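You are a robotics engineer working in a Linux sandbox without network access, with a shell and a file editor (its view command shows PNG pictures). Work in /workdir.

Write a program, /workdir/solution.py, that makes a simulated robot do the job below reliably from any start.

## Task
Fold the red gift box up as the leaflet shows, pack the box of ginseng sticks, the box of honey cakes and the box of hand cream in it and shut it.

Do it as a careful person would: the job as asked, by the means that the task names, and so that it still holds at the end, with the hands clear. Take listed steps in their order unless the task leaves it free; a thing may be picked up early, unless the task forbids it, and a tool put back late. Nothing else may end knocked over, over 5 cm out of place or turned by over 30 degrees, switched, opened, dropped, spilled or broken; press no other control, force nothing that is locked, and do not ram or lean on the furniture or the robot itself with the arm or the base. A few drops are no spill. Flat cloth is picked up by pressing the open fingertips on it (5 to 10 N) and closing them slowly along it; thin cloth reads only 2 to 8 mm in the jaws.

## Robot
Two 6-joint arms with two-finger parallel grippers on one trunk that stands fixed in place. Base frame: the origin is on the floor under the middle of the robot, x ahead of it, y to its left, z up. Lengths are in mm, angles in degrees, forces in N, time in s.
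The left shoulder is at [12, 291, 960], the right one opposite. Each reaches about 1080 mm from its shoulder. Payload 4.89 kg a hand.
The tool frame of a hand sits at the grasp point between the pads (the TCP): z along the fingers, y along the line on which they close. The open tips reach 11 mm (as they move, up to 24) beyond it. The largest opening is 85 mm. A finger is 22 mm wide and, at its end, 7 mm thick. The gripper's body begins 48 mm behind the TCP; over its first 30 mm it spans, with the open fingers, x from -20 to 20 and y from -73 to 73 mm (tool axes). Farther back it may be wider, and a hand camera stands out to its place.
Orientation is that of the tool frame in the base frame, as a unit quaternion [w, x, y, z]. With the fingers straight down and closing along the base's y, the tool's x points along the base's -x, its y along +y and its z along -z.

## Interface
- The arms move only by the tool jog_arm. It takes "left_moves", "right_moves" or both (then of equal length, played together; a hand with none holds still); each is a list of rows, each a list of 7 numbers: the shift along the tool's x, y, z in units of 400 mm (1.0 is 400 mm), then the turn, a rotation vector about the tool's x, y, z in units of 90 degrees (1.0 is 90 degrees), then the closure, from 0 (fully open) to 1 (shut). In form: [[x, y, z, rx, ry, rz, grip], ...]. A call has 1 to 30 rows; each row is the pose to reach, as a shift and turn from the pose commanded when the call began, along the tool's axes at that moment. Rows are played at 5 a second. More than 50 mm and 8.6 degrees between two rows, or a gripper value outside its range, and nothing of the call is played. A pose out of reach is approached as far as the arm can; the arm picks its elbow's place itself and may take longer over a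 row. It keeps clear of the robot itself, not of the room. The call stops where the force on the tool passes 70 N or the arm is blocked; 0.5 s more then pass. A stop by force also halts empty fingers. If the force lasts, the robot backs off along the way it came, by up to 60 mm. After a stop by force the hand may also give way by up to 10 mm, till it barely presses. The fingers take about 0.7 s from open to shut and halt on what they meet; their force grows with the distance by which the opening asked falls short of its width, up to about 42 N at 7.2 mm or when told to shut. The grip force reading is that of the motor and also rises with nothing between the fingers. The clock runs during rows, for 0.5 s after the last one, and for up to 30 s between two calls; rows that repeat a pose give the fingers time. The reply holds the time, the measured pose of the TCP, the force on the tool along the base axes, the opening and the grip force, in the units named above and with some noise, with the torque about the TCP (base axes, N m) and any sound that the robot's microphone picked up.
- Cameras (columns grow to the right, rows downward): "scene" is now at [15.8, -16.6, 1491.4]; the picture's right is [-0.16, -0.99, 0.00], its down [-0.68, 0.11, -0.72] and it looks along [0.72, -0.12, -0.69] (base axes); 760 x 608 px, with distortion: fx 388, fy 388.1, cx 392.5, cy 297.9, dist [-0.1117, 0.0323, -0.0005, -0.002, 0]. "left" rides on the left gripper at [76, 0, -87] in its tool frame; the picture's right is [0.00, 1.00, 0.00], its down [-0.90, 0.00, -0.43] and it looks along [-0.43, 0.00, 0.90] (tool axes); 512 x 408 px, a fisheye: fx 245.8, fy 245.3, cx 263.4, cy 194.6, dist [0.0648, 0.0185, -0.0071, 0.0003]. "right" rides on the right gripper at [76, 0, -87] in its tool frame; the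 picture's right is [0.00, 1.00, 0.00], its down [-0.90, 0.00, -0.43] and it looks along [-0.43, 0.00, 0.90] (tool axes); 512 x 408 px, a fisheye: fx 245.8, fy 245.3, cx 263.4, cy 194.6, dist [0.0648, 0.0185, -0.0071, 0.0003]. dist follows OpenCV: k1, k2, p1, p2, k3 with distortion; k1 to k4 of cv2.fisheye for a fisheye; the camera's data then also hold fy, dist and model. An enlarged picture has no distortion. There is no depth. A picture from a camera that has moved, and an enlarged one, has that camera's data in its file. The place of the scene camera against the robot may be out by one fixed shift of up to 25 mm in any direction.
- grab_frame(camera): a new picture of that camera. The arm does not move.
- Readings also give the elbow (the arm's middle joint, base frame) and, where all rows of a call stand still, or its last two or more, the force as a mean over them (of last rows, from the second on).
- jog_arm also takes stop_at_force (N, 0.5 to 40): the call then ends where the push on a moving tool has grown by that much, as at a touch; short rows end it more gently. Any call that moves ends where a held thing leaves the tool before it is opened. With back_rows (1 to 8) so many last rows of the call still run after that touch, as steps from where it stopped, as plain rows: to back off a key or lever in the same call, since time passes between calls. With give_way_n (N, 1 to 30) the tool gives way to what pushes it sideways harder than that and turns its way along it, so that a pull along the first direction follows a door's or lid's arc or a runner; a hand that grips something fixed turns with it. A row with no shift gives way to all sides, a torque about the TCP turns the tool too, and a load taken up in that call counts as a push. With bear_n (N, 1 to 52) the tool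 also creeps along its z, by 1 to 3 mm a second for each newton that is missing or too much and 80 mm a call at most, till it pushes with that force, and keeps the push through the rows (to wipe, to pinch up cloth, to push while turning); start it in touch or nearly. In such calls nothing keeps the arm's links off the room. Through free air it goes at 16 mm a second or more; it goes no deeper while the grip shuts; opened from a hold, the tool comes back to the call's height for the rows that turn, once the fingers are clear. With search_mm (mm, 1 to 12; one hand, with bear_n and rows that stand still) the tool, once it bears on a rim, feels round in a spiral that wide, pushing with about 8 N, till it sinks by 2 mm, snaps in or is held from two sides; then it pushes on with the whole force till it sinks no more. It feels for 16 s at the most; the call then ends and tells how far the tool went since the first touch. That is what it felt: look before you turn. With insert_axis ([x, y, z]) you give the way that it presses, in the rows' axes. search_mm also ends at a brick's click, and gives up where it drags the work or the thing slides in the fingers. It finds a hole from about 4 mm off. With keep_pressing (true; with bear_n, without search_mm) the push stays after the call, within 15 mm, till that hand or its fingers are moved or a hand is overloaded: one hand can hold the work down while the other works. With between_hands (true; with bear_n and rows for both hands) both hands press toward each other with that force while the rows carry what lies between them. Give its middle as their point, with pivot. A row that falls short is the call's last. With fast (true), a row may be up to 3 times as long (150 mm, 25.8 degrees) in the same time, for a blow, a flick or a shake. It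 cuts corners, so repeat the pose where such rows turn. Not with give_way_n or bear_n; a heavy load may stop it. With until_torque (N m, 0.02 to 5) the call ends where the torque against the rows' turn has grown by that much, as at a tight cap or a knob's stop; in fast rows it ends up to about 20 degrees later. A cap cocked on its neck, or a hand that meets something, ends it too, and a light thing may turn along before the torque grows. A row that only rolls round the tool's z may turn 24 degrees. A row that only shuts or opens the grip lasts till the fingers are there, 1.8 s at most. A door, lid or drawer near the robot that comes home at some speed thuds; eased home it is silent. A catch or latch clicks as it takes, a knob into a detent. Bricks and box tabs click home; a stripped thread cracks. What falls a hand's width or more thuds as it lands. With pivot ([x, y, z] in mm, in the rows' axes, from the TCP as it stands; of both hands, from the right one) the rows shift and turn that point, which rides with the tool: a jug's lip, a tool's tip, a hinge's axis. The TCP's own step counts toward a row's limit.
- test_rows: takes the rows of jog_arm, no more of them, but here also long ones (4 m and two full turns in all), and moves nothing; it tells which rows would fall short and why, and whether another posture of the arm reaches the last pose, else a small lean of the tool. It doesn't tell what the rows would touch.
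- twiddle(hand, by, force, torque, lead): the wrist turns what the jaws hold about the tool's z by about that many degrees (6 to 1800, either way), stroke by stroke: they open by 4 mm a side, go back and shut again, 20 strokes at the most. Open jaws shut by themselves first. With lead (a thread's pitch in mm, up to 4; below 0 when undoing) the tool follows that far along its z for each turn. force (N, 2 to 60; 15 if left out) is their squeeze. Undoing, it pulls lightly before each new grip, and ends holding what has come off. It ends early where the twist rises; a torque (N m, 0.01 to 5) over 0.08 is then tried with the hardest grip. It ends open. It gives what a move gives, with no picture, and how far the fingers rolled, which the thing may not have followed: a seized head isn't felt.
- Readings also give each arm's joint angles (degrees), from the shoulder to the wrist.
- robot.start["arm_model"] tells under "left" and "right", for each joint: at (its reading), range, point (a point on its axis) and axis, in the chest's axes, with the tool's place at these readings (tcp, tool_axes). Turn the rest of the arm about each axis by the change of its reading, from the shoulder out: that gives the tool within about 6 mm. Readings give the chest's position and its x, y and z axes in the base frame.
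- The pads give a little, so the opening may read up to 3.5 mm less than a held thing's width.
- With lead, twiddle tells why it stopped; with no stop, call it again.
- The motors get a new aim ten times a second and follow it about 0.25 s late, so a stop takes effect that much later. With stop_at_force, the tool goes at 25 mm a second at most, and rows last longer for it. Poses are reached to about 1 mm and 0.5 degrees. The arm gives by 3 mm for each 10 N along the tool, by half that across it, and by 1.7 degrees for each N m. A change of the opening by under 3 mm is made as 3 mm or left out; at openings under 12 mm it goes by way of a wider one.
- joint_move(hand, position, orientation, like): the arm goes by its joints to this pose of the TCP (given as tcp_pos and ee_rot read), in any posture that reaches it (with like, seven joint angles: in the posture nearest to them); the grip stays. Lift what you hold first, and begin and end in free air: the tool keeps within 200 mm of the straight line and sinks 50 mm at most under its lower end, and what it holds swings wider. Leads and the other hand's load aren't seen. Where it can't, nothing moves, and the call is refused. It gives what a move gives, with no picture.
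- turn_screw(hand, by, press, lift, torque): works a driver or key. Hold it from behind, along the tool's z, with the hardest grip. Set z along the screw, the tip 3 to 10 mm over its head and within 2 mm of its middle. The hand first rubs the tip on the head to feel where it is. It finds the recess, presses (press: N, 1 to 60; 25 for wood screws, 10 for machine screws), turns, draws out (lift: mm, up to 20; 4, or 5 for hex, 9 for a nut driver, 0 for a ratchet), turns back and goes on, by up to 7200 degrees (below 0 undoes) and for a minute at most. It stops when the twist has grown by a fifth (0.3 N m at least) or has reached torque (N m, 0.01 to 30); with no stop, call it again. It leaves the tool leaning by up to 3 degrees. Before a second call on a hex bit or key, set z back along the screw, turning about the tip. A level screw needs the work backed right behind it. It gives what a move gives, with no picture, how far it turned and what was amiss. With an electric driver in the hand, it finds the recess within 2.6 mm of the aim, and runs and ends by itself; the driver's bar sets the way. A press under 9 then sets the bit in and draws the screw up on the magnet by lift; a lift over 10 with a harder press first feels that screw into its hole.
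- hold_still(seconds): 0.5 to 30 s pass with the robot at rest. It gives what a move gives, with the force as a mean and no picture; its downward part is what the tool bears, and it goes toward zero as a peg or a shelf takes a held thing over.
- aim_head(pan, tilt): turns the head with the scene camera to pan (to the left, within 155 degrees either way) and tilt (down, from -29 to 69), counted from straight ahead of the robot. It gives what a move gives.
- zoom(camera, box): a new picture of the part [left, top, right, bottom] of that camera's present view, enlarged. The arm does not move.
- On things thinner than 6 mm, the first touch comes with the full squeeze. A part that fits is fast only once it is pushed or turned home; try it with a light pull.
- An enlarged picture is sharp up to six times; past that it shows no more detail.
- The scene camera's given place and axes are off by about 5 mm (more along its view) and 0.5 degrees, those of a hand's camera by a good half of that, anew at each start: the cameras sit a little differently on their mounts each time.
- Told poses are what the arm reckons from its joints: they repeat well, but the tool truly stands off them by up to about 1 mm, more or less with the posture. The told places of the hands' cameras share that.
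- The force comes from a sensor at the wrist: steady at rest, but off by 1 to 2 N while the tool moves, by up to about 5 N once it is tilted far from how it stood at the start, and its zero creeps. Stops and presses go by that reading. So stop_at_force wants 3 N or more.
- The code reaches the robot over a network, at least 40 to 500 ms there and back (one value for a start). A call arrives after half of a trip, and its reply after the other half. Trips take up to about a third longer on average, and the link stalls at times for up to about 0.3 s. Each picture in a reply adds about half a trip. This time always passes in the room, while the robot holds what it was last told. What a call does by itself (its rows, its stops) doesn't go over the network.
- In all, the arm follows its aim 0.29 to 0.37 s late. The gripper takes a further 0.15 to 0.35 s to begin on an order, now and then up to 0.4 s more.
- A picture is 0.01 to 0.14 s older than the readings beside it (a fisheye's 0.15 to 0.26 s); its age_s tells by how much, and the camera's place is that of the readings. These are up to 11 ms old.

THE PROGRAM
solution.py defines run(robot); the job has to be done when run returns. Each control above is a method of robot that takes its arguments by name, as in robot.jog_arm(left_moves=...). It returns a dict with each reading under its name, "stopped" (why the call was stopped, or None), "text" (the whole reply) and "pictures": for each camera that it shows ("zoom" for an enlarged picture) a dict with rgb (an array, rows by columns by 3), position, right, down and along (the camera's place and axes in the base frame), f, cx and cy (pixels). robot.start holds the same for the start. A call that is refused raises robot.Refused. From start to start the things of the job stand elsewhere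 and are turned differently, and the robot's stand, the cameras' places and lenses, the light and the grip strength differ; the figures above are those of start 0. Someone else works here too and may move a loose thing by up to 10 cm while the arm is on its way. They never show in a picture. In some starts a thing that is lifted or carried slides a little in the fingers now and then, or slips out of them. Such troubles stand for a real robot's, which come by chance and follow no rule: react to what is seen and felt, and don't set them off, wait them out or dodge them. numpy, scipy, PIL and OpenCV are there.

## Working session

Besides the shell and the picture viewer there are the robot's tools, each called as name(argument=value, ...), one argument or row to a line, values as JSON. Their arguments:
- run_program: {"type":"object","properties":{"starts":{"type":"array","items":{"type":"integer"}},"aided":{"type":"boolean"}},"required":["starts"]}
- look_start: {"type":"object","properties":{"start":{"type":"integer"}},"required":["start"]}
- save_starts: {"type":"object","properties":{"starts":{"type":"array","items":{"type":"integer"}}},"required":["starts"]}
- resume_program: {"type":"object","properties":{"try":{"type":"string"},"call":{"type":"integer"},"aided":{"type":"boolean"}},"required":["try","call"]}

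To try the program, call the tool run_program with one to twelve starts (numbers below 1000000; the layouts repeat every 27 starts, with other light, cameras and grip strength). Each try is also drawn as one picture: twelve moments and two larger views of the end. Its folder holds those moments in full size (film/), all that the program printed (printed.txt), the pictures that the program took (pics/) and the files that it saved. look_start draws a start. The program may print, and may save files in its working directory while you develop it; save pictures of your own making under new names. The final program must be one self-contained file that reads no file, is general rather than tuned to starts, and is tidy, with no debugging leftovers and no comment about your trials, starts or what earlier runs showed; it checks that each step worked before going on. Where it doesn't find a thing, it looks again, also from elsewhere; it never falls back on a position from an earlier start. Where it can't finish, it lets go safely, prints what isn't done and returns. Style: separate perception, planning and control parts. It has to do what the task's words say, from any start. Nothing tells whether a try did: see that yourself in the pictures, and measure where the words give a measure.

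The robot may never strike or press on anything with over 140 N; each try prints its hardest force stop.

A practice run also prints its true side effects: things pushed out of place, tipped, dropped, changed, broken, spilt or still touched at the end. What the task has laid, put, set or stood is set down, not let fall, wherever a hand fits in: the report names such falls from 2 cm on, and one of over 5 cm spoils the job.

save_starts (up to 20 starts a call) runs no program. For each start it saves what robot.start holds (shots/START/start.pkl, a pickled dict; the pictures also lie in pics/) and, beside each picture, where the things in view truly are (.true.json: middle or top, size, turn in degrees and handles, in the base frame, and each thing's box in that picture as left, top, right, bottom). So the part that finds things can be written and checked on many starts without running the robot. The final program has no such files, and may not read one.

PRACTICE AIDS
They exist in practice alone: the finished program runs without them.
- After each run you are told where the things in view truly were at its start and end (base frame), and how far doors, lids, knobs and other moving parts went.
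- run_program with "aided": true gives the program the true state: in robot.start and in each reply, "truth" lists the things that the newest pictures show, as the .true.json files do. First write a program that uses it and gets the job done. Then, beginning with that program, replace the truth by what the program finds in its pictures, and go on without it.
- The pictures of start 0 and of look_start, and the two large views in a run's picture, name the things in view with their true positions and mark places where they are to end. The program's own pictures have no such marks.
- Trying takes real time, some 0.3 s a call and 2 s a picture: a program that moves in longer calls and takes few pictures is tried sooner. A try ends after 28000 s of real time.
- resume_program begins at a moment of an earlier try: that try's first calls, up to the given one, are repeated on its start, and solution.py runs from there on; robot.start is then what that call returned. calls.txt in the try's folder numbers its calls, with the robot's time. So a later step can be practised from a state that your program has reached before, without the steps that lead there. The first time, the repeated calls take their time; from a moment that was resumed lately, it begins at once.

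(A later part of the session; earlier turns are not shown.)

```bash
cd /workdir; cat src/e_job.py
```

```text
# ======================================================================================
# The job
# ======================================================================================

TRIES = 4


class Job:
    def __init__(self, robot):
        self.home = Box(WORKPLACE + ROUGH_TABLE_HEIGHT * Z, WORKPLACE_YAW)
        self.eyes, self.arms = Eyes(robot), Arms(robot, self.home)
        self.models = {hand: Arm(robot.start["arm_model"][name], robot.start["chest position"])
                       for hand, name in SIDE.items()}
        self.held = None        # the hold that keeps the box still
        self.vacated = None     # where the last good was taken from
        self.failures = 0       # of the present step

    @property
    def box(self):
        return self.arms.frame

    @box.setter
    def box(self, box):
        self.arms.frame = box

    def steps(self):
        steps = [("slide the blank to the workplace", self.place_blank), ("crease the front wall", self.crease_front),
                 ("raise the lid end", self.raise_back), ("fold up the front wall", self.fold_front),
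                 ("fold up the back wall", self.fold_back)]
        steps += [(f"turn in the {SIDE[side]} {WALL[wall]} ear", partial(self.fold_ear, side, wall))
                  for side in (RIGHT, LEFT) for wall in WALL]
        steps += [("set the front and back walls upright", self.square_walls)]
        for side, name in SIDE.items():
            steps += [(f"raise the {name} outer wall", partial(self.lift_side, side)),
                      (f"lock the {name} inner wall", partial(self.tuck_side, side))]
        steps += [(f"pack the {good.name}", partial(self.pack, good)) for good in GOODS]
        steps += [(f"turn in the {SIDE[side]} wing", partial(self.fold_wing, side)) for side in (RIGHT, LEFT)]
        return steps + [("crease the flap", self.crease_flap), ("shut the lid", self.shut_lid)]

    def attempt(self, name, step):
        for self.failures in range(TRIES):
            try:
                step()
                return True
            except Mishap as mishap:
                print(f"Could not {name}: {mishap}")
                self.stand_clear()
        return False

    # --- Looking, holding and letting go.

    def look(self):
        self.box = self.eyes.track(self.box, {})

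    def confirm(self, name, usual, least, low=0.0):
        """Measures the fold that has just been made."""
        self.box = self.eyes.track(self.box.folded({name: usual}), {name: (low, usual + 20)})
        if self.box.folds[name] < least:
            raise Mishap(f"the {name} panel is folded by only {self.box.folds[name]:.0f} degrees")

    def at_home(self, pose):
        return pose.in_base(self.home).in_frame(self.box)

    def is_home(self):
        return np.linalg.norm((self.box.origin - self.home.origin)[:2]) < 18 and abs(self.box.yaw - self.home.yaw) < 5

    def watch(self, hand, *way):
        self.arms.go(hand, *way, self.at_home(watch_pose(hand)))

    def hold(self, hold):
        """Changes to this hold. Returns whether the box may have shifted."""
        if self.held is hold:
            return False
        if self.held and self.held.hand == hold.hand:
            self.lift_off(hold.clearance)
            self.arms.go(hold.hand, hold.pose.level(hold.clearance))
        else:
            self.let_go()
            self.come_over(hold.hand, hold.pose.level(130))
        self.held = hold
        self.arms.press(hold.hand, hold.pose, hold.force)
        return True

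    def pinch(self, pinch):
        if self.held is pinch:
            return
        self.let_go()
        hand, pose = pinch
        self.arms.go(hand, pose.moved(hand * 60, -50, 90))
        self.come_over(hand, pose.backed(58))
        self.held = pinch
        if not self.arms.go(hand, pose.backed(23), pose, limit=8):
            raise Mishap("a finger has met the side wall")
        self.arms.set_gap(hand, 0)
        self.arms.go(hand, pose.opened(0).moved(z=-3), step=2)
        if not 5 < self.arms.gap(hand) < 15:
            raise Mishap("the side wall isn't between the fingers")
        self.look()

    def come_over(self, hand, pose):
        """Brings the hand to a pose over the box, and makes sure that the box is still there."""
        for _ in range(3):
            self.arms.go(hand, pose)
            self.look()
            if np.linalg.norm(self.arms.pose(hand).tip - pose.tip) < 1.5:
                return
        self.arms.go(hand, pose)

    def lift_off(self, height):
        hand, pose = self.held.hand, self.arms.pose(self.held.hand)
        self.held = None
        self.arms.go(hand, pose.moved(z=14), step=5)
        self.arms.go(hand, pose.level(height))

    def let_go(self):
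        held = self.held
        if isinstance(held, Pinch):
            self.held = None
            self.arms.set_gap(held.hand, held.pose.gap)
            self.arms.go(held.hand, held.pose.backed(58), held.pose.moved(held.hand * 140, -50, 90), step=25)
        elif held:
            self.lift_off(130)
        if held:
            self.watch(held.hand)

    def stand_clear(self):
        """Takes both hands away from the work, whatever state they are in."""
        def withdraw(hand):
            pose, home = self.arms.pose(hand), self.at_home(watch_pose(hand))
            if np.linalg.norm(pose.tip - home.tip) > 20:
                pose = pose.backed(50)
                self.arms.go(hand, pose, pose.level(max(pose.tip[2], 150)), step=15)
                self.watch(hand)

        free = [hand for hand in SIDE if not self.held or hand != self.held.hand]
        for action in [partial(withdraw, hand) for hand in free] + [self.let_go]:
            for _ in range(2):
                try:
                    action()
                    break
                except Mishap as mishap:
                    print(f"While taking the hands away: {mishap}")

    # --- The flat blank.

    def place_blank(self):
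        self.box, view = self.eyes.find_blank(self.home.origin + 100 * X)
        self.slide(self.choose_diagonal(view))
        self.eyes.aim(self.box.to_base(vec(0, 60, 0)))
        self.arms.go_together({hand: [calibration_pose(hand)] for hand in SIDE})
        self.look()
        views = self.eyes.box_views(self.box)[:2]
        if not self.is_home():
            raise Mishap("the blank has not come along")
        self.arms.go_together({hand: [self.at_home(watch_pose(hand))] for hand in SIDE})
        flat = Box(self.box.origin * (1, 1, 0) + self.home.origin * Z, self.box.yaw)
        self.box = self.eyes.calibrate(flat, views + self.eyes.box_views(flat)[:2])

    def choose_diagonal(self, view):
        """The pair of corners that both arms reach and that has most table round it."""
        def merit(diagonal):
            poses = {hand: cage_pose(hand, diagonal, 60, 12).in_base(self.box) for hand in SIDE}
            return (all(self.models[hand].reaches(pose) for hand, pose in poses.items()),
                    min(table_share(view, self.box.origin, [pose.tip - 60 * Z for pose in poses.values()])))

        return sorted((FRONT, BACK), key=merit, reverse=True)[self.failures // 2]

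    def slide(self, diagonal):
        arms = self.arms

        def cage(height, slack):
            return {hand: [cage_pose(hand, diagonal, height, slack)] for hand in SIDE}

        for height in (150, 45, 45, 45):
            arms.go_together(cage(height, 12))
            before = self.box
            self.look()
            if height < 100 and np.linalg.norm(self.box.origin - before.origin) < 6:
                break
        heights, zeros = arms.land({hand: way[0] for hand, way in cage(0, 12).items()}, 2.5)
        table = self.box.origin[2] + np.mean([arms.tip(hand)[2] for hand in SIDE])
        self.home = replace(self.home, origin=WORKPLACE + table * Z)
        arms.go_together({hand: [cage_pose(hand, diagonal, heights[hand])] for hand in SIDE}, step=4)
        way = slide_way(self.box)
        for first in range(0, len(way), 10):
            arms.go_together({hand: [cage_pose(hand, diagonal, heights[hand]).in_base(place).in_frame(self.box)
                                     for place in way[first:first + 10]] for hand in SIDE})
            for hand in SIDE:
                heights[hand] += 0.6 * np.clip((arms.force(hand) - zeros[hand])[2] - 2.5, -2.5, 5) / STIFFNESS
        self.box = self.home
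        arms.go_together(cage(1, 6))
        arms.go_together(cage(60, 6))

    # --- Front and back walls.

    def crease_front(self):
        if not self.is_home():
            self.place_blank()
        self.hold(HOLD_FOR_CREASE)
        if not self.is_home():
            raise Mishap("the blank has been moved")
        self.look()
        squeeze = self.arms.bear_on_edge(RIGHT, front_edge_pose, 14 + self.failures, -Y)
        edge, off = partial(front_edge_pose, squeeze=squeeze), front_edge_pose(18, -10)
        self.arms.go(RIGHT, *arc(edge, 0, 42, 3), edge(42), edge(42))
        self.watch(RIGHT, *arc(edge, 42, 21, 3), front_edge_pose(18, 0), off, off.moved(z=60), off.moved(x=150, z=110))
        self.confirm("front", 16, 10)

    def raise_back(self):
        """Pressing the creased front wall flat tips the lid's end up, so that a finger gets under it."""
        lies_flat = self.box.folds["back"] < 12
        if lies_flat and self.failures:
            self.crease_front()
        start = 2.5 if lies_flat else self.box.folds["back"] - 8
        under = under_wing_pose(start)
        self.arms.go(RIGHT, under.moved(x=57 if lies_flat else 90, z=100))
        self.hold(HOLD_TO_TIP if lies_flat else HOLD_FOR_LID)
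        self.arms.go(RIGHT, self.arms.pose(RIGHT).moved(z=-100), under.moved(x=4), step=15)
        self.hold(HOLD_FOR_LID)
        self.arms.go(RIGHT, *arc(under_wing_pose, start, max(start, 20), 1.1), *arc(under_wing_pose, 20, 102, 5.2))
        self.arms.wait(5)
        self.watch(RIGHT, *arc(under_wing_pose, 102, 42, 6), under_wing_pose(42).moved(x=90, z=20))
        self.box = self.box.folded({"front": 11})
        self.confirm("back", 47, 36)

    def fold_front(self):
        self.hold(HOLD_FOR_FRONT)
        self.look()
        start = max(8, self.box.folds["front"] - 12)
        under, off = front_push_pose(start), front_release_pose(78)
        before = under.moved(18, -24)
        self.arms.go(RIGHT, before.moved(x=60, z=120), before.moved(z=20), before, under, step=30)
        self.arms.go(RIGHT, *arc(front_push_pose, start, 96, 5), *arc(front_push_pose, 96, 155, 3.3))
        self.arms.wait(8)
        self.watch(RIGHT, *arc(front_release_pose, 155, 78, 6.5), off.moved(25, -32, 55), off.moved(x=150, z=90))
        self.box = self.box.folded({"left front ear": -21, "right front ear": -21})
        self.confirm("front", 88, 74)

    def fold_back(self):
        self.hold(HOLD_FOR_BACK)
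        self.look()
        start = min(self.box.folds["back"] - 10, 65)
        behind = back_push_pose(start)
        self.arms.go(RIGHT, Pose(vec(280, 100, 130), upright(-60, 45, 10), 0.0), behind.moved(x=70, z=25), behind)
        self.arms.go(RIGHT, *arc(back_push_pose, start, 100, 5.4), *arc(back_push_pose, 100, 136, 3))
        self.arms.go(RIGHT, *arc(back_push_pose, 136, 157, 1.8))
        self.arms.wait(8)
        self.watch(RIGHT, *arc(back_push_pose, 157, 78, 3.5), back_push_pose(78).moved(x=90, z=30))
        self.box = self.box.folded({"front": 82, "left back ear": -17, "right back ear": -17})
        self.confirm("back", 88, 74, low=30)

    def fold_ear(self, side, wall):
        if self.hold(HOLD_FOR_BACK if side == RIGHT else HOLD_ASTRIDE[RIGHT]):
            self.look()
        push = partial(ear_push_pose, side, wall)
        outside, off = push(-10).moved(y=wall * 35), push(76)
        self.arms.go(side, outside.moved(x=side * 70, z=70), outside.moved(x=side * 30, z=20), outside)
        self.arms.go(side, *arc(push, -20, 90, 7.4), *arc(push, 90, 154, 4.3))
        self.arms.wait(6)
        self.watch(side, *arc(push, 154, 76, 6.5), off.moved(x=side * 40, z=20), off.moved(x=side * 90, z=70))
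        self.box = self.box.folded({WALL[wall]: 81})
        self.confirm(f"{SIDE[side]} {WALL[wall]} ear", 87, 65, low=-30)

    def square_walls(self):
        """Pushing the ears leaves the walls leaning out, where the ears would be in the side wall's way."""
        if self.hold(HOLD_ASTRIDE[RIGHT]):
            self.look()
        for wall in (BACK, FRONT):
            push = partial(wall_push_pose, LEFT, wall)
            self.arms.go(LEFT, push(68).moved(x=-90, z=30), push(68), *arc(push, 68, 95, 3.4), push(95), push(95))
            self.arms.go(LEFT, *arc(push, 95, 75, 4), push(75).moved(x=-90, z=30))
        self.watch(LEFT)
        self.box = self.box.folded({"back": 89})
        self.confirm("front", 89, 83, low=70)

    # --- Side walls.

    def lift_side(self, side):
        if self.hold(HOLD_ASTRIDE[-side]):
            self.look()
        squeeze = self.arms.bear_on_edge(side, partial(side_edge_pose, side), 8 + 2 * self.failures, side * X)
        lift = partial(side_lift_pose, side)
        self.arms.go(side, *arc(partial(side_edge_pose, side, squeeze=squeeze), 0, 45, 3))
        self.arms.go(side, lift(20), step=5)
        self.arms.go(side, *arc(lift, 20, 100, 5), lift(100), lift(100))
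        self.watch(side, *arc(lift, 100, 36, 8), lift(36).moved(x=side * 45, z=45))
        self.box = self.box.folded({f"{SIDE[side]} inner": 5})
        self.confirm(f"{SIDE[side]} outer", 42, 25)

    def tuck_side(self, side):
        arms, name = self.arms, SIDE[side]
        if self.hold(HOLD_ASTRIDE[-side]):
            self.look()
        clicks = arms.clicks
        if self.box.folds[f"{name} inner"] < 45:
            lift, tuck = partial(side_raise_pose, side), partial(side_tuck_pose, side)
            start = self.box.folds[f"{name} outer"] - 4
            arms.go(side, lift(start).moved(x=side * 50, z=20), lift(start), *arc(lift, start, 97, 5))
            arms.go(side, tuck(60), *arc(tuck, 60, 0, 6))
            arms.go(side, *arc(tuck, 0, -90, 3))
            self.box = self.box.folded({f"{name} {part}": 90 for part in ("outer", "strip", "inner")})
        else:
            arms.go(side, side_seat_pose(side, 130, 40).moved(y=-10), side_seat_pose(side, 24, 40), limit=15)
        arms.go(side, side_seat_pose(side, 24, 12))
        arms.set_gap(side, 0)
        arms.set_gap(side, 40)
        above = side_seat_pose(side, 120, 40).moved(y=-10)
        arms.go(side, above, *[above.opened(0)] * 3, side_seat_pose(side, 84, 0))
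        arms.go(side, side_seat_pose(side, 67, 0), step=1.5)
        self.watch(side, above.opened(0).moved(z=10))
        if arms.clicks == clicks and not self.failures:
            raise Mishap("the tabs have not clicked")
        self.confirm(f"{name} outer", 90, 83, low=30)

    # --- The goods.

    def pack(self, good):
        self.let_go()
        self.arms.go(RIGHT, self.at_home(ASIDE))
        self.look()
        layer = GOODS.index(good)
        if self.failures and self.lies_in_box(good, layer):
            return
        grasp, spot = self.pick_up(good)
        if grasp.skew:
            self.bring_nearer(grasp)
            grasp, spot = self.pick_up(good)
        self.vacated = spot
        release = release_pose(grasp, layer)
        self.carry(grasp, grasp.pose(1).moved(*(40 * Z - 30 * direction(grasp.heading))), *carry_way(grasp, release))
        self.carry(grasp, release.moved(0, -1.7, 20), step=15)
        self.arms.go(RIGHT, release, step=5, limit=5)
        self.arms.set_gap(RIGHT, good.width + 6)
        self.arms.go(RIGHT, self.arms.pose(RIGHT).backed(100), step=20)
        self.arms.go(RIGHT, self.at_home(ASIDE))
        if not self.lies_in_box(good, layer):
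            raise Mishap("it isn't seen in the box")

    def lies_in_box(self, good, layer):
        return self.eyes.sees_in_box(good, self.box, CARD + (layer + 1) * GOOD_HEIGHT)

    def pick_up(self, good):
        """Finds the good from the head, then again from over it, and lifts it a little."""
        arms = self.arms
        spot = self.search_good(good)
        for _ in range(4):
            grasp = plan_grasp(self.models[RIGHT], self.box, good, spot)
            arms.go(RIGHT, grasp.hover())
            expected, spot = spot, self.eyes.spot_from_hand(RIGHT, good, spot.middle)
            if spot is None:
                raise Mishap("it isn't under the hand")
            if np.linalg.norm(spot.middle - expected.middle) < 12:
                break
        grasp = plan_grasp(self.models[RIGHT], self.box, good, spot)
        arms.go(RIGHT, grasp.pose().moved(z=25))
        if not arms.go(RIGHT, grasp.pose(), step=5, limit=6) and arms.tip(RIGHT)[2] > grasp.pose().tip[2] + 5:
            raise Mishap("a finger has come down on something")
        arms.go(RIGHT, *arc(grasp.pose, 0, 1, 0.12 if grasp.skew else 1), *[grasp.pose(1)] * 3)
        self.carry(grasp, grasp.pose(1).moved(z=15), step=8)
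        return grasp, spot

    def search_good(self, good):
        top = self.home.origin + (TRAY_FLOOR + GOOD_HEIGHT) * Z
        for shift in GOODS_SEARCH:
            spot = self.eyes.spot_from_head(good, top + shift, 330)
            if spot:
                return spot
        for shift in GOODS_SEARCH:
            self.arms.go(RIGHT, self.at_home(survey_pose(self.home.from_base(top + shift))))
            spot = self.eyes.spot_from_hand(RIGHT, good, top + shift)
            if spot:
                return spot
        raise Mishap("it is nowhere to be seen")

    def carry(self, grasp, *poses, **options):
        for pose in poses:
            self.arms.go(RIGHT, pose, **options)
            if abs(self.arms.gap(RIGHT) - grasp.good.width + 1) > 4:
                self.arms.set_gap(RIGHT, grasp.good.width + 10)
                raise Mishap("it isn't in the fingers")

    def bring_nearer(self, grasp):
        """Sets a good that was out of square reach down where the one before it lay."""
        if self.vacated is None:
            raise Mishap("there is no free place within reach")
        target = square_grasp(self.box, grasp.good, self.vacated, grasp.pitch)
        down = target.pose(1).level(grasp.pose(1).tip[2])
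        self.carry(grasp, down.moved(z=15), step=15)
        self.arms.go(RIGHT, down, step=3, limit=5)
        self.arms.set_gap(RIGHT, grasp.good.width + 16)
        self.arms.go(RIGHT, self.arms.pose(RIGHT).moved(z=40), self.at_home(ASIDE))

    # --- The lid.

    def fold_wing(self, side):
        if side == RIGHT:
            self.watch(RIGHT)
        self.pinch(PINCH[-side])
        push = partial(wing_push_pose, side)
        turned = Pose(vec(side * 260, -20, 170), upright(outward_of(side), 45, outward_of(side)), 56.0)
        self.arms.go(side, turned, push(-22).moved(x=side * 70, z=30), push(-22))
        self.arms.go(side, *arc(push, -22, 90, 5.6), *arc(push, 90, 163, 3.7))
        self.arms.wait(6)
        self.watch(side, *arc(push, 163, 84, 5.7), push(84).moved(x=side * 60, z=20))
        self.confirm(f"{SIDE[side]} wing", 96, 85, low=-10)

    def crease_flap(self):
        self.pinch(PINCH[RIGHT])
        start = self.box.folds["flap"] if self.box.folds["flap"] > 10 else 0
        wide = fork_pose(start).opened(36)
        self.arms.go(LEFT, BESIDE_LID, wide.backed(60), wide)
        self.arms.set_gap(LEFT, 7)
        self.arms.go(LEFT, *arc(fork_pose, start, 30, 2.5), *arc(fork_pose, 30, 84, 4.5))
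        self.arms.wait(4)
        self.arms.go(LEFT, *arc(fork_pose, 84, 42, 4.2))
        self.arms.set_gap(LEFT, 36)
        self.watch(LEFT, self.arms.pose(LEFT).backed(55), BESIDE_LID)
        self.confirm("flap", 36, 22)

    def shut_lid(self):
        arms = self.arms
        self.let_go()
        if self.box.folds["lid"] < 20:
            arms.go(LEFT, BESIDE_LID)
            self.come_over(LEFT, flap_push_pose(35).moved(z=30))
            arms.go(LEFT, flap_push_pose(35), *arc(flap_push_pose, 35, 110, 4.7))
            arms.go(LEFT, *arc(straddle_pose, 0, 61, 2.5))
            arms.go(LEFT, *arc(lid_push_pose, 61, 65, 0.5))
        else:
            self.come_over(LEFT, lid_push_pose(65).moved(z=50))
        arms.go(LEFT, *arc(lid_push_pose, 65, 92, 2.2))
        arms.wait(6)
        arms.go(LEFT, lid_push_pose(92).moved(z=20), step=4)
        self.watch(LEFT, lid_push_pose(92).moved(-150, 0, 90))
        arms.wait(3)
        self.box = self.box.folded({"flap": 91, "left wing": 92, "right wing": 92})
        self.confirm("lid", 89, 84)


def run(robot):
    job = Job(robot)
    steps = job.steps()
    for index, (name, step) in enumerate(steps):
        if not job.attempt(name, step):
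            print("Not done: " + "; ".join(name for name, _ in steps[index:]))
            return
    print("The gift box is folded, packed and shut.")
```

```bash
cd /workdir; cat src/c_plan.py
```

```text
# ======================================================================================
# Planning: the poses of the hands, in the box frame
# ======================================================================================

FULL_GAP = 85.0
PAD_HALF_WIDTH, PAD_THICKNESS = 11.0, 7.0
WORKPLACE = vec(585, 60, 0)     # here both arms reach the box from all sides
WORKPLACE_YAW = -90.0
TURNING_PLACE = vec(570, 5, 0)


class Pose(NamedTuple):
    """The point between the ends of the fingertips, the tool's axes as columns, and the opening."""
    tip: np.ndarray
    axes: np.ndarray
    gap: float

    @property
    def tcp(self):
        return self.tip - self.axes[:, 2] * tip_reach(self.gap)

    def at(self, x, y, z):
        return self._replace(tip=vec(x, y, z))

    def level(self, z):
        return self.at(*self.tip[:2], z)

    def moved(self, x=0.0, y=0.0, z=0.0):
        return self._replace(tip=self.tip + (x, y, z))

    def backed(self, distance):
        return self._replace(tip=self.tip - distance * self.axes[:, 2])

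    def opened(self, gap):
        return self._replace(gap=gap)

    def in_base(self, frame):
        return Pose(frame.to_base(self.tip), frame.axes @ self.axes, self.gap)

    def in_frame(self, frame):
        return Pose(frame.from_base(self.tip), frame.axes.T @ self.axes, self.gap)


def tip_reach(gap):
    """How far the fingertips stand beyond the TCP."""
    return np.sqrt(57.5 ** 2 - (gap / 2 - 5.7) ** 2) - 33


def upright(heading, lean=0.0, towards=0.0):
    """Fingers down with the camera on the side `heading`; the wrist leans to the side `towards`."""
    return turn(direction(towards + 90), lean) @ turn(Z, heading) @ np.diag([1.0, -1, -1])


def slanted(lean, towards):
    return sind(lean) * direction(towards) + cosd(lean) * Z


def aimed(shaft, closing, camera):
    """Tool axes from the line from tip to wrist, the rough closing line and the rough side of the camera."""
    z = -unit(np.asarray(shaft, float))
    y = unit(closing - z * (z @ closing))
    y *= np.sign(np.cross(y, z) @ camera)
    return np.stack([np.cross(y, z), y, z], 1)


def pad_at(point, axes, gap, outward):
    """Open fingers; the end of the pad that lies towards `outward` is at the point."""
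    return Pose(point - axes[:, 1] * np.sign(axes[:, 1] @ outward) * gap / 2, axes, gap)


def end_at(point, normal, axes):
    """Shut fingers; their end touches a plane through the point from the side of its normal."""
    margin = PAD_THICKNESS * abs(normal @ axes[:, 1]) + PAD_HALF_WIDTH * abs(normal @ axes[:, 0])
    return Pose(point + normal * margin, axes, 0.0)


def standing_at(point, axes, gap):
    """The lowest corner of the fingertips is level with the point."""
    drop = PAD_HALF_WIDTH * abs(axes[2, 0]) + (gap / 2 + PAD_THICKNESS) * abs(axes[2, 1])
    return Pose(point + drop * Z, axes, gap)


def arc(pose_at, start, end, step):
    return [pose_at(angle) for angle in np.linspace(start, end, int(np.ceil(abs(end - start) / step)) + 1)[1:]]


def outward_of(side):
    return 90 - 90 * side


def watch_pose(hand):
    """Beside the box, with the camera on it and the arm out of the head's view."""
    return Pose(vec(hand * 270, -40, 165), upright(-90, 30, outward_of(hand)), 50.0)


def calibration_pose(hand):
    return Pose(vec(hand * 130, 90, 170), upright(45 if hand == RIGHT else -200), FULL_GAP)


class Arm:
    """The kinematics of one arm, to tell what it reaches."""

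    def __init__(self, model, chest):
        moving = [k for k, (low, high) in enumerate(model["range"]) if high > low]
        self.rest, self.limits, self.points, self.axes = (
            np.array(model[key], float)[moving] for key in ("at", "range", "point", "axis"))
        self.points, self.axes = self.points + chest, unit(self.axes)
        self.tcp, self.tool = np.add(model["tcp"], chest), np.transpose(model["tool_axes"])

    def forward(self, joints):
        rotation, shift, points, axes = np.eye(3), np.zeros(3), [], []
        for point, axis, angle in zip(self.points, self.axes, joints - self.rest):
            points.append(rotation @ point + shift)
            axes.append(rotation @ axis)
            swing = turn(axis, angle)
            rotation, shift = rotation @ swing, rotation @ (point - swing @ point) + shift
        return rotation @ self.tcp + shift, rotation @ self.tool, np.array(points), np.array(axes)

    def reaches(self, pose, margin=12.0):
        """Whether the arm gets to a pose in the base frame, and could still stretch by the margin."""
        goal = pose.tcp + margin * unit((pose.tcp - self.points[0]) * (1, 1, 0))
        joints = self.rest.copy()
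        for _ in range(60):
            tcp, tool, points, axes = self.forward(joints)
            error = np.r_[goal - tcp, 300 * cv2.Rodrigues(pose.axes @ tool.T)[0].ravel()]
            if np.linalg.norm(error) < 1:
                return True
            jacobian = np.vstack([np.cross(axes, tcp - points).T, 300 * axes.T])
            step = np.degrees(jacobian.T @ np.linalg.solve(jacobian @ jacobian.T + 25 * np.eye(6), error))
            joints = np.clip(joints + step * min(1, 15 / abs(step).max()), *(self.limits + (4, -4)).T)
        return False


# --- Sliding the blank: a shut hand stands in each of two opposite corners of its outline.

def cage_pose(hand, diagonal, height, slack=1.0):
    return Pose(vec(hand * (156 + slack), hand * diagonal * (71.5 + slack), height), upright(-90), 0.0)


def slide_way(box):
    """The blank's places on its way to the workplace; it turns where the lid has room to swing."""
    floor = box.origin * Z
    stations = [(box.origin, box.yaw), (TURNING_PLACE + floor, box.yaw),
                (TURNING_PLACE + floor, min(box.yaw, -65)), (WORKPLACE + floor, WORKPLACE_YAW)]
    if np.linalg.norm(box.origin - stations[-1][0]) < 50 and box.yaw < -70:
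        del stations[1:3]
    way = []
    for (here, yaw), (there, next_yaw) in zip(stations, stations[1:]):
        count = int(max(np.linalg.norm(there - here) / 6, abs(next_yaw - yaw) / 1.8)) + 1
        way += [Box(here + (there - here) * k / count, yaw + (next_yaw - yaw) * k / count) for k in range(1, count + 1)]
    return way


# --- Holding the box while the other hand folds.

class Hold(NamedTuple):
    """Open fingertips that press the card on the table, and the height at which the hand comes over."""
    hand: int
    pose: Pose
    force: float
    clearance: float


class Pinch(NamedTuple):
    """Fingers round a finished side wall."""
    hand: int
    pose: Pose


def hold_at(hand, x, y, axes, gap, force, clearance):
    return Hold(hand, standing_at(vec(x, y, CARD), axes, gap), force, clearance)


HOLD_FOR_CREASE = hold_at(LEFT, 15, 20, upright(-90, 22, 110), 85, 30, 80)
HOLD_TO_TIP = hold_at(LEFT, -20, -112, upright(-90), 60, 12, 80)
HOLD_FOR_LID = hold_at(LEFT, 5, 0, upright(-90, 24, -120), 85, 25, 60)
HOLD_FOR_FRONT = hold_at(LEFT, -50, 29, upright(-90), 70, 28, 40)
HOLD_FOR_BACK = hold_at(LEFT, -195, 0, upright(180, 15, 180), 85, 28, 130)
HOLD_ASTRIDE = {hand: hold_at(hand, hand * 92, -2, turn(X, 6) @ upright(-90, 1.5, outward_of(-hand)), 54, 30, 130)
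                for hand in SIDE}
PINCH = {hand: Pinch(hand, Pose(vec(hand * 95, -27, 60), upright(-90, 20, -90), 34.0)) for hand in SIDE}


# --- Front and back walls with their ears. A crease keeps about six tenths of the angle at which
# it is held for some seconds, so each is bent well past the square.

def wall_inward(wall, angle):
    return vec(0, -wall * sind(angle), cosd(angle))


def wall_point(wall, angle, radius, inward=0.0, x=0.0):
    return (vec(x, wall * (WALL_Y + radius * cosd(angle)), CARD / 2 + radius * sind(angle))
            + inward * wall_inward(wall, angle))


def front_edge_pose(angle, squeeze):
    """A pad pressed on the front wall's edge, which it lifts by friction."""
    return pad_at(wall_point(FRONT, angle, 75.5 - squeeze, -1.2, 26), upright(0, 7, -90), 36, -Y)


def under_wing_pose(angle):
    """A finger under the lid's right wing, which raises the lid and the back wall together."""
    radius, gap = np.interp(angle, [90, 125], [138, 100]), np.interp(angle, [110, 145], [50, 35])
    lean = np.interp(angle, [2.5, 6, 10, 15, 40, 90, 160], [55, 65, 73, 77, 74, 65, 63])
    x = np.interp(angle, [2.5, 6, 10, 15], [128, 122, 110, 97])
    inward = wall_inward(BACK, angle)
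    axes = aimed(slanted(lean, 0), inward, vec(cosd(lean) * sind(angle), -cosd(angle), -sind(lean) * sind(angle)))
    return pad_at(wall_point(BACK, angle, radius, -CARD / 2, x), axes, gap, -inward)


def front_push_pose(angle, gap=30.0):
    shaft = slanted(np.interp(angle, [35, 90, 150, 170], [54, 42, 30, 28]),
                    np.interp(angle, [35, 90, 150], [-52, -50, -52]))
    axes = aimed(shaft, wall_inward(FRONT, min(angle, 75)), X)
    corner = PAD_HALF_WIDTH * abs(axes[:, 0] @ wall_inward(FRONT, angle)) * (angle > 30)
    return pad_at(wall_point(FRONT, angle, 62, -CARD / 2 - corner, 62), axes, gap, -Y - Z)


def front_release_pose(angle):
    return front_push_pose(angle, np.interp(angle, [90, 120], [55, 30]))


def back_push_pose(angle):
    def between(*values):
        return np.interp(angle, [40, 90, 105, 120, 136, 172], values)

    outward, up = -wall_inward(BACK, angle), vec(0, cosd(angle), sind(angle))
    steepness, sweep = between(0, 4, 14, 28, 46, 72), between(38, 28, 30, 33, 36, 20)
    shaft = cosd(steepness) * (cosd(sweep) * X + sind(sweep) * up) + sind(steepness) * outward
    share = between(0, 0, 0, 0.3, 0.7, 1)
    axes = aimed(shaft, np.cross(shaft, (1 - share) * outward + share * Y), vec(0, -1, 0.3))
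    point = wall_point(BACK, angle, between(125, 125, 118, 98, 62, 62), -CARD / 2, between(122, 118, 84, 70, 62, 50))
    return end_at(point, outward, axes)


def from_side(side, wall, lean, swing):
    return aimed(slanted(lean, swing) * (side, wall, 1), Z, -Y)


def ear_push_pose(side, wall, angle):
    def point(outside):
        return wall_point(wall, 88, 14, 36 * sind(angle) - outside * cosd(angle),
                          side * (EAR_X + 36 * cosd(angle) + outside * sind(angle)))

    axes = from_side(side, wall, 52, np.interp(angle, [0, 90, 130, 165], [8, 4, -8, -21]))
    return end_at(point(CARD / 2), point(1) - point(0), axes)


def wall_push_pose(side, wall, angle):
    return end_at(wall_point(wall, angle, 48, -CARD / 2, side * 80), -wall_inward(wall, angle),
                  from_side(side, wall, 62, 8))


# --- Side walls.

def side_axes(side, lean, forward=6.0):
    return turn(X, forward) @ upright(-90, lean, outward_of(side))


def side_edge_pose(side, angle, squeeze):
    """A pad pressed on the inner wall's edge, which it lifts by friction."""
    radius = 77 - squeeze
    point = vec(side * (177 + radius * cosd(angle) + 1.2 * sind(angle)), 0,
                CARD / 2 + radius * sind(angle) - 1.2 * cosd(angle))
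    return pad_at(point, side_axes(side, 7 + 0.9 * angle, min(0.3 * angle, 6)), 36, side * X)


def side_lift_pose(side, angle):
    """The same pad, now under the inner wall, turning both walls about the outer one's hinge."""
    radius = np.interp(angle, [20, 45], [121, 126])
    point = vec(side * (SIDE_X + radius * cosd(angle)), 0, CARD / 2 + radius * sind(angle))
    return pad_at(point, side_axes(side, np.interp(angle, [45, 100], [45, 25])), 36, side * X)


def side_raise_pose(side, angle):
    """The back of the inner finger behind both walls."""
    lean = np.interp(angle, [45, 100], [45, 35])
    point = vec(side * (SIDE_X + 128 * cosd(angle) + PAD_THICKNESS * cosd(lean)), 0,
                CARD / 2 + 128 * sind(angle) - PAD_THICKNESS * sind(lean))
    return pad_at(point, side_axes(side, lean), 70, -side * X)


def side_tuck_pose(side, slope):
    """The inner finger takes the inner wall over and down; the other one backs the outer wall."""
    lean, strip = np.interp(slope, [-90, -60, -20, 0, 30, 60], [0, 6, 17, 20, 25, 33]), (90 - slope) / 2
    outside = CARD / 2 + PAD_THICKNESS * max(0, sind(slope - lean))
    x = SIDE_X - 6.8 * sind(strip) - 54 * cosd(slope) + outside * sind(slope)
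    z = RIM_Z + 6.8 * cosd(strip) + 54 * sind(slope) + outside * cosd(slope)
    return pad_at(vec(side * x, 0, z), side_axes(side, lean), min(70, (SIDE_X + 2 - x) / cosd(lean)), -side * X)


def side_seat_pose(side, height, gap):
    return Pose(vec(side * 95, 0, height), side_axes(side, 0), gap)


# --- The lid with its wings and its flap.

BESIDE_LID = Pose(vec(-230, -20, 300), upright(180), 36.0)


def wing_push_pose(side, angle):
    """The front finger pushes the wing; from the square on, the other one backs the lid."""
    point = vec(side * (WING_X + 48 * cosd(angle) + 1.5 * sind(angle)),
                WALL_Y - 48 * sind(angle) + 1.5 * cosd(angle) + np.interp(angle, [80, 100], [7, 0]), RIM_Z + 62)
    swing = np.interp(angle, [0, 70], [20, 0])
    axes = aimed(slanted(60, swing) * (side, 1, 1), direction(swing + 90) * (side, 1, 1), -Z)
    gap = np.interp(angle, [80, 95], [56, WALL_Y + 2.5 - point[1]])
    return pad_at(point + axes[:, 0] * PAD_HALF_WIDTH, axes, gap, -Y)


def along_lid(angle, length, outside=0.0):
    return vec(0, outside * cosd(angle) - length * sind(angle), length * cosd(angle) + outside * sind(angle))


def lid_point(lid, radius, outside=0.0):
    return vec(0, WALL_Y, RIM_Z) + along_lid(lid, radius, outside)


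def flap_point(lid, flap, radius, outside=0.0):
    return lid_point(lid, LID_LENGTH) + along_lid(lid + flap, radius, outside)


def fork_pose(flap):
    """The flap lies loosely between the fingers, which turn it like a fork."""
    return Pose(flap_point(0, flap, 34) - 25 * X, upright(180, flap, -90), 7.0)


def flap_push_pose(flap):
    point = flap_point(0, flap, 46, CARD / 2) + Y * np.interp(flap, [75, 90], [7, 0])
    axes = upright(180, np.interp(flap, [70, 110], [0, -14]), -90)
    return pad_at(point, axes, np.interp(flap, [80, 110], [80, 62]), -Y)


def straddle_pose(lid):
    """One finger on the flap and one on the lid keep the flap bent in while the lid comes down."""
    front, back = flap_point(lid, np.interp(lid, [0, 20], [110, 113]), 46, CARD / 2), lid_point(lid, 72, CARD / 2)
    span = back - front
    return Pose((front + back) / 2, upright(180, np.degrees(np.arctan2(span[2], span[1])), -90), np.linalg.norm(span))


def lid_push_pose(lid):
    """With the flap's end inside the box the front finger lets go, and the other one shuts the lid."""
    start, share = straddle_pose(61), np.interp(lid, [61, 65], [1, 0])
    lean = share * np.degrees(np.arcsin(abs(start.axes[2, 1])))
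    return pad_at(lid_point(lid, 72, CARD / 2), upright(180, lean, -90), FULL_GAP + share * (start.gap - FULL_GAP), Y)


# --- The goods. The gripper is too wide to go deep into the box, so it takes a good by its near
# end and sets the far end down first.

GRIP_INSET = 16.0
SQUEEZE = 8.0
LOWEST_TIP = 43.0
STEEPEST_IN_BOX = 22.0
ASIDE = Pose(vec(430, -60, 200), upright(0), 60.0)
GOODS_SEARCH = [vec(370, -370, 0), vec(130, -230, 0)]     # from the workplace, in the base frame


def survey_pose(point):
    """The right hand's camera looks down on the point."""
    return Pose((point - 130 * direction(75)) * (1, 1, 0) + 200 * Z, upright(75, 32, 255), FULL_GAP)


class Grasp(NamedTuple):
    """The good's middle and heading; the hand's pitch, and its skew and roll against the good."""
    good: Good
    middle: np.ndarray
    heading: float
    pitch: float
    skew: float = 0.0
    roll: float = 0.0

    @property
    def lever(self):
        return self.good.length - GRIP_INSET - 0.2 * abs(self.skew)

    def pose(self, closure=0.0):
        """A skew hand swings the good round its far end as it shuts."""
        line, width = self.heading + self.skew, self.good.width
        far_end = self.middle * (1, 1, 0) + direction(self.heading) * self.good.length / 2
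        point = far_end - self.lever * direction(self.heading + closure * self.skew) + (TRAY_FLOOR + 2) * Z
        gap = np.interp(closure, [0, 1], [min(FULL_GAP, width + 22 + 0.6 * abs(self.skew)), width - SQUEEZE])
        return standing_at(point, turn(direction(line), self.roll) @ upright(line, self.pitch, line + 180), gap)

    def hover(self):
        return self.pose().moved(*(90 * Z - 40 * direction(self.heading + self.skew)))


def square_grasp(box, good, spot, pitch):
    return Grasp(good, box.from_base(spot.middle), (spot.heading - box.yaw + 75) % 180 - 75, pitch)


def plan_grasp(arm, box, good, spot):
    """The plainest grasp within reach: square to the good if possible, else turned towards the arm."""
    grasps = [square_grasp(box, good, spot, pitch) for pitch in range(16, 35, 3)]
    stretch = grasps[0].middle - box.from_base(arm.points[0])
    off_line = wrap(np.degrees(np.arctan2(stretch[1], stretch[0])) - grasps[0].heading)
    grasps += [grasps[0]._replace(pitch=40, skew=share * np.clip(off_line, -35, 35), roll=share * np.clip(off_line, -10, 10))
               for share in np.linspace(0.05, 1, 12)]
    for grasp in grasps:
        if all(arm.reaches(grasp.pose().moved(z=z).in_base(box)) for z in (0, 25)):
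            return grasp
    raise Mishap(f"the {good.name} is out of reach")


def release_pose(grasp, layer):
    """The good's far end just over the stack."""
    held, stack = grasp.pose(1), CARD + layer * GOOD_HEIGHT
    over = held.tip[2] - TRAY_FLOOR
    dip = max(np.degrees(np.arcsin(max(0, LOWEST_TIP - stack - over - 4) / grasp.lever)), grasp.pitch - STEEPEST_IN_BOX)
    tip = vec(grasp.good.length / 2 - grasp.lever, -4, stack + 3.3 + over * cosd(dip) + grasp.lever * sind(dip))
    return Pose(tip, turn(X, 5) @ upright(0, grasp.pitch - dip, 180), held.gap)


def carry_way(grasp, release):
    """Low over the table, round the lid's right wing and over the side wall."""
    def pose(x, y, z, heading, roll=0):
        return Pose(vec(x, y, z), turn(X, roll) @ upright(heading, grasp.pitch, heading + 180), release.gap)

    return [pose(290, 140, 45, 40), pose(245, 30, 60, 35), pose(190, -10, 115, 10, 5),
            pose(release.tip[0] + 30, -10, 115, 0, 5), release.moved(0, -7, 80)]
```

```bash
cd /workdir; cat src/d_control.py; cat dev/hook.py
```

```text
# ======================================================================================
# Control
# ======================================================================================

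ROWS_PER_CALL = 30
SHIFT_UNIT, TURN_UNIT = 400.0, 90.0
STIFFNESS = 3.3     # N/mm along the tool


class Aim(NamedTuple):
    """What a row of jog_arm commands, in the base frame."""
    tcp: np.ndarray
    axes: np.ndarray
    gap: float


def rows_between(start, aims, step):
    """Aims no more than `step` mm and 8 degrees apart, from `start` through the given ones."""
    rows = []
    for aim in aims:
        swing = Rotation.from_matrix(start.axes.T @ aim.axes).as_rotvec()
        count = int(max(np.linalg.norm(aim.tcp - start.tcp) / step, np.degrees(np.linalg.norm(swing)) / 8)) + 1
        for share in np.arange(1, count + 1) / count:
            rows.append(Aim(start.tcp + share * (aim.tcp - start.tcp),
                            start.axes @ Rotation.from_rotvec(share * swing).as_matrix(),
                            start.gap + share * (aim.gap - start.gap)))
        start = aim
    return rows


def jog_row(start, aim):
    shift = start.axes.T @ (aim.tcp - start.tcp) / SHIFT_UNIT
    swing = Rotation.from_matrix(start.axes.T @ aim.axes).as_rotvec(degrees=True) / TURN_UNIT
    return [float(v) for v in (*shift, *swing, np.clip(1 - aim.gap / FULL_GAP, 0, 1))]


class Arms:
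    """Moves the hands through poses given in `frame`, and reads what they feel in that frame."""

    def __init__(self, robot, frame):
        self.robot, self.frame = robot, frame
        self.reading, self.clicks = robot.start, 0
        self.aims = {hand: self.measured(hand, min(self.gap(hand), FULL_GAP)) for hand in SIDE}
        self.unsure = set()     # hands whose commanded pose was lost under load

    def read(self, hand, name):
        return np.array(self.reading[f"{SIDE[hand]}_{name}"], float)

    def measured(self, hand, gap):
        axes = Rotation.from_quat(np.roll(self.read(hand, "ee_rot"), -1)).as_matrix()
        return Aim(self.read(hand, "tcp_pos"), axes, gap)

    def in_frame(self, aim):
        return Pose(aim.tcp + aim.axes[:, 2] * tip_reach(aim.gap), aim.axes, aim.gap).in_frame(self.frame)

    def pose(self, hand):
        return self.in_frame(self.aims[hand])

    def tip(self, hand):
        return self.in_frame(self.measured(hand, self.aims[hand].gap)).tip

    def gap(self, hand):
        return float(self.read(hand, "finger_gap"))

    def force(self, hand):
        return self.read(hand, "contact_force") @ self.frame.axes

    def take(self, reply):
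        self.reading = reply
        self.clicks += sum(line.count("click") for line in reply["text"].splitlines() if line.startswith("heard"))

    def wait(self, seconds):
        self.take(self.robot.hold_still(seconds=seconds))

    def go(self, hand, *poses, **options):
        return self.go_together({hand: poses}, **options)

    def go_together(self, ways, step=40.0, limit=None):
        """Returns False if the push grew by `limit` on the way. Any other hindrance is a mishap."""
        ways = {hand: [Aim(pose.tcp, pose.axes, pose.gap) for pose in (p.in_base(self.frame) for p in way)]
                for hand, way in ways.items()}
        options = {"stop_at_force": limit} if limit else {}
        while any(ways.values()):
            ways = {hand: rows_between(self.aims[hand], way, step) for hand, way in ways.items() if way}
            count = min(max(map(len, ways.values())), ROWS_PER_CALL)
            rows = {hand: (way + way[-1:] * count)[:count] for hand, way in ways.items()}
            moves = {f"{SIDE[hand]}_moves": [jog_row(self.aims[hand], aim) for aim in aims]
                     for hand, aims in rows.items()}
            self.take(self.robot.jog_arm(**moves, **options))
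            stop = self.reading["stopped"] or ""
            short = "out of reach" in self.reading["text"]
            for hand, aims in rows.items():
                self.aims[hand] = aims[-1]
                if stop or short:
                    self.unsure.add(hand)
                if hand in self.unsure:
                    unloaded = np.linalg.norm(self.force(hand)) < 4
                    if stop or short or unloaded:
                        self.aims[hand] = self.measured(hand, aims[-1].gap)
                    if unloaded:
                        self.unsure.remove(hand)
            if "left the tool" in stop:
                count = int(re.search(r"row (\d+)", stop)[1])
                for hand in rows:
                    self.aims[hand] = self.aims[hand]._replace(gap=rows[hand][count - 1].gap)
            elif "as much as was asked" in stop:
                return False
            elif stop or short:
                raise Mishap(stop or "a pose is out of reach")
            ways = {hand: way[min(count, len(way) - bool(stop)):] for hand, way in ways.items()}
        return True

    def set_gap(self, hand, gap):
        self.go(hand, *[self.pose(hand).opened(gap)] * 4)

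    def press(self, hand, contact, force):
        """Bears down with the force where the fingers are expected to touch at the pose `contact`."""
        zero = self.force(hand)
        self.go(hand, contact.moved(z=6))
        pose = contact.moved(z=-force / 3.6)
        for _ in range(4):
            self.go(hand, pose, step=3)
            excess = self.force(hand) - zero - force * Z
            if np.linalg.norm(excess) < 0.12 * force + 1:
                break
            pose = pose.moved(*(excess / STIFFNESS))

    def land(self, poses, force):
        """Lowers the hands till each bears on the table with about that force.
        Returns for each the height to command, and the force reading in free air."""
        self.go_together({hand: [pose.level(7)] for hand, pose in poses.items()})
        zeros = {hand: self.force(hand) for hand in poses}
        heights = dict.fromkeys(poses, 2.0)
        for _ in range(8):
            self.go_together({hand: [pose.level(heights[hand])] for hand, pose in poses.items()}, step=3)
            excess = {hand: (self.force(hand) - zeros[hand])[2] - force for hand in poses}
            if max(map(abs, excess.values())) < 1.2:
                return heights, zeros
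            heights = {hand: heights[hand] + (-1.8 if excess[hand] < 0.8 - force else excess[hand] / STIFFNESS)
                       for hand in poses}
        raise Mishap("the fingers find no table")

    def bear_on_edge(self, hand, pose_at, force, outward):
        """Presses a pad on an edge of the flat card. Returns the squeeze that gives the force."""
        clear = pose_at(0, -8)
        self.go(hand, clear.moved(z=100))
        heights, zeros = self.land({hand: clear}, 3.5)
        lift, squeeze = heights[hand] - clear.tip[2], force / 2.5
        for _ in range(6):
            self.go(hand, pose_at(0, squeeze).moved(z=lift), step=3)
            missing = force - (self.force(hand) - zeros[hand]) @ outward
            if missing < 1:
                return squeeze
            squeeze += min(4, missing / 1.6)
        raise Mishap("the pad finds no edge")


# ---------------------------------------------------------------- DEV HOOK (not in the final program)
import builtins, pickle, hashlib, sys, time, os, traceback
np.set_printoptions(precision=1, suppress=True, linewidth=220)
RESUME = None      # (run folder, step index)
STOP_AFTER = None
RESCUE = True
def log(*a):
    with open('log.txt', 'a') as f: builtins.print(*a, file=f)
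def print(*a):
    builtins.print(*a); log('!!', *a)
TN = {'front': 'front wall', 'back': 'back wall', 'lid': 'lid', 'flap': 'tuck flap'}
for _s in SIDE.values():
    TN.update({f'{_s} front ear': f'{_s} front ear', f'{_s} back ear': f'{_s} back ear', f'{_s} wing': f'{_s} lid wing', f'{_s} outer': f'{_s} outer wall', f'{_s} strip': f'{_s} wall top', f'{_s} inner': f'{_s} inner wall'})
SH = {k: ''.join(w[0] for w in k.split()) if ' ' in k else {'front': 'F', 'back': 'B', 'lid': 'L', 'flap': 'T'}[k] for k in TN}
class Spy:
    def __init__(s, r): s.r = r; s.start = r.start; s.n = 0; s.T = {}; s.now = {}; s.take(r.start)
    def take(s, rep):
        s.now = {t['name'].replace('red gift box ', ''): t for t in rep.get('truth', [])}; s.T.update(s.now); return rep
    def __getattr__(s, k):
        f = getattr(s.r, k)
        if k == 'Refused': return f
        def call(**a):
            s.n += 1; return s.take(f(**a))
        return call
def true_box(spy):
    b = spy.T.get('red gift box')
    if not b: return None
    yaw = b['yaw']; c = vec(*b['centre'])
    return Box(vec(c[0], c[1], 725), yaw, {**dict.fromkeys(PANELS, 0.), **{k: float(spy.T[n]['now']) for k, n in TN.items() if n in spy.T}})
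def folds(f): return ' '.join(f'{SH[k]}={v:.0f}' for k, v in f.items() if k in SH and abs(v) > 2.5)
SPY = None; LOOKS = []
_take = Arms.take
def take(self, reply):
    _take(self, reply); fr = sys._getframe(1)
    while fr.f_code.co_name in ('go', 'go_together', 'wait', 'set_gap'): fr = fr.f_back
    o = f"#{SPY.n} {fr.f_code.co_name}:{fr.f_lineno - fr.f_code.co_firstlineno}"
    for h in SIDE:
        if np.linalg.norm(self.tip(h) - self.at_home_tip(h)) > 12: o += f" {SIDE[h][0]}{self.tip(h)} F{self.force(h)} g{self.gap(h):.0f}"
    ch = {k: float(SPY.now[n]['now']) for k, n in TN.items() if n in SPY.now and abs(SPY.now[n]['now'] - self.box_seen.get(k, 0)) > 2.5}
    self.box_seen.update(ch); o += ' | ' + ' '.join(f'{SH[k]}={v:.0f}' for k, v in ch.items())
    for n in ['red gift box'] + [g.name for g in GOODS]:
        t = SPY.now.get(n)
        if t:
            v = vec(*t['centre'], t['yaw'], t['tilt'])
            if abs(v - self.box_seen.get(n, 0)).max() > 2.5: self.box_seen[n] = v; o += f" {n[7:12] if n[0] == 'b' else 'BOX'}{self.frame.from_base(v[:3])}y{v[3] - self.frame.yaw:.0f}t{v[4]:.0f}"
    log(o, (reply['stopped'] or '')[:110], *[l[:200] for l in reply['text'].split('\n') if 'reach' in l or 'heard' in l])
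Arms.take = take; Arms.box_seen = {}; Arms.at_home_tip = lambda self, h: watch_pose(h).tip
def pic_id(v): return v.camera, hashlib.md5(np.ascontiguousarray(v.picture['rgb'], np.uint8).tobytes()).hexdigest()
PICS = []
_vi = View.__init__
def vi(self, camera, picture, mount): _vi(self, camera, picture, mount); PICS.append(pic_id(self))
View.__init__ = vi
_bv = Eyes.box_views
def bv(self, box): self.last = _bv(self, box); return self.last
Eyes.box_views = bv
def keep(**k):
    LOOKS.append(dict(k, n=SPY.n)); pickle.dump(LOOKS, open('looks.pkl', 'wb'))
def plain(b): return b and (b.origin, b.yaw, b.folds)
_track = Eyes.track
def track(self, box, doubts):
    t0 = time.process_time()
    try: found = _track(self, box, doubts)
    except Mishap: found = None
    tb = true_box(SPY); keep(kind='track', box=plain(box), doubts=doubts, found=plain(found), truth=plain(tb), mounts=dict(self.mounts), cal=self.calibrated, pics=[pic_id(v) for v in self.last])
    o = f'  LOOK#{SPY.n} {time.process_time() - t0:.1f}s '
    if found: o += f"{found.origin} {found.yaw:.1f} moved{box.from_base(found.origin)[:2]} sup{[tuple(map(int, support([v], found))) for v in self.last]} " + ' '.join(f'{SH[k]}={found.folds[k]:.0f}' for k in doubts)
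    else: o += 'FAILED'
    if tb and found:
        e = tb.from_base(found.origin); o += f" ERR{e} y{found.yaw - tb.yaw:.1f} " + ' '.join(f'{SH[k]}{found.folds[k] - tb.folds[k]:+.0f}' for k in TN if abs(found.folds[k] - tb.folds[k]) > 4)
    if tb and RESCUE and (not found or np.linalg.norm(e[:2]) > (4 if self.calibrated else 8) or any(abs(found.folds[k] - tb.folds[k]) > 7 for k in doubts)):
        o += ' RESCUED'; found = tb
    log(o)
    if not found: raise Mishap("the gift box can't be made out")
    return found
Eyes.track = track
_cal = Eyes.calibrate
def cal(self, box, views):
    m0 = dict(self.mounts); found = _cal(self, box, views); tb = true_box(SPY)
    keep(kind='cal', box=plain(box), found=plain(found), truth=plain(tb), mounts=m0, pics=[pic_id(v) for v in views] + PICS[-1:])
    log(f'  CAL {found.origin} {found.yaw:.1f}', tb and f'ERR{tb.from_base(found.origin)} y{found.yaw - tb.yaw:.1f}', *[f'{k}{np.round(v, 2).tolist()}' for k, v in self.mounts.items()]); return found
Eyes.calibrate = cal
_fg = find_good
def find_good(view, good, middle, reach):
    s = _fg(view, good, middle, reach); t = SPY.T.get(good.name)
    keep(kind='good', good=good.name, middle=middle, reach=reach, found=s and tuple(s), truth=t, mounts={view.camera: np.r_[view.told_axes @ (view.position - view.picture['position']), np.degrees(cv2.Rodrigues(view.axes @ view.told_axes.T)[0].ravel())]}, pics=[pic_id(view)])
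    log(f'  GOOD#{SPY.n} {good.name[7:12]} {view.camera} r{reach}', s and f'{s.middle} {s.heading:.0f}', t and s and f"ERR{(s.middle - t['centre'])[:2] @ turn(Z, t['yaw'])[:2, :2]} y{(s.heading - t['yaw'] + 90) % 180 - 90:.1f}"); return s
_sib = Eyes.sees_in_box
def sib(self, good, box, height):
    r = _sib(self, good, box, height); keep(kind='inbox', good=good.name, box=plain(box), height=height, found=r, mounts=dict(self.mounts), pics=PICS[-1:]); log(f'  INBOX {good.name} {r}'); return r
Eyes.sees_in_box = sib
HOLDS = [HOLD_FOR_CREASE, HOLD_TO_TIP, HOLD_FOR_LID, HOLD_FOR_FRONT, HOLD_FOR_BACK, *HOLD_ASTRIDE.values(), *PINCH.values()]
_attempt = Job.attempt
def attempt(self, name, step):
    k = [n for n, _ in self.steps()].index(name)
    if RESUME and k < RESUME[1]: return True
    if RESUME and k == RESUME[1]:
        S = pickle.load(open(RESUME[0] + f'/state{k}.pkl', 'rb')); SPY.n = S['n']; SPY.T = {**S['T'], **SPY.T}
        self.home, self.box = Box(*S['home']), Box(*S['box']); self.held = None if S['held'] is None else HOLDS[S['held']]; self.vacated = S['vacated'] and Spot(*S['vacated'])
        self.eyes.mounts, self.eyes.calibrated, self.eyes.scene = S['mounts'], S['cal'], S['scene'] and dict(S['scene'], rgb=np.zeros((608, 760, 3), np.uint8))
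        self.arms.aims = {h: Aim(*a) for h, a in S['aims'].items()}; self.arms.unsure = S['unsure']; self.arms.clicks = S['clicks']
    if STOP_AFTER is not None and k > STOP_AFTER: return False
    S = dict(n=SPY.n, T=SPY.T, home=plain(self.home), box=plain(self.box), held=next((i for i, h in enumerate(HOLDS) if h is self.held), None), vacated=self.vacated and tuple(self.vacated), mounts=self.eyes.mounts, cal=self.eyes.calibrated,
             scene=self.eyes.scene and dict(self.eyes.scene, rgb=None), aims={h: tuple(a) for h, a in self.arms.aims.items()}, unsure=self.arms.unsure, clicks=self.arms.clicks, model=SPY.start['arm_model'], chest=SPY.start['chest position'])
    pickle.dump(S, open(f'state{k}.pkl', 'wb')); log(f'== STEP {k} after call {SPY.n} t={self.arms.reading["time_s"]} real={time.time() - T0:.0f}: {name}')
    return _attempt(self, name, step)
Job.attempt = attempt
_run = run; T0 = time.time()
def run(robot):
    global SPY
    SPY = Spy(robot)
    if RESUME:
        S = pickle.load(open(RESUME[0] + f'/state{RESUME[1]}.pkl', 'rb')); SPY.start = dict(robot.start, arm_model=S['model']); SPY.start['chest position'] = S['chest']
        if 'left_tcp_pos' not in SPY.start: SPY.start.update(robot.hold_still(seconds=.5)); pickle.dump(dict(S, n=S['n'] + 1), open('resumed.pkl', 'wb'))
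    try: _run(SPY)
    except Exception: log(traceback.format_exc()); raise
    log(f'== END call {SPY.n} real={time.time() - T0:.0f}')
```

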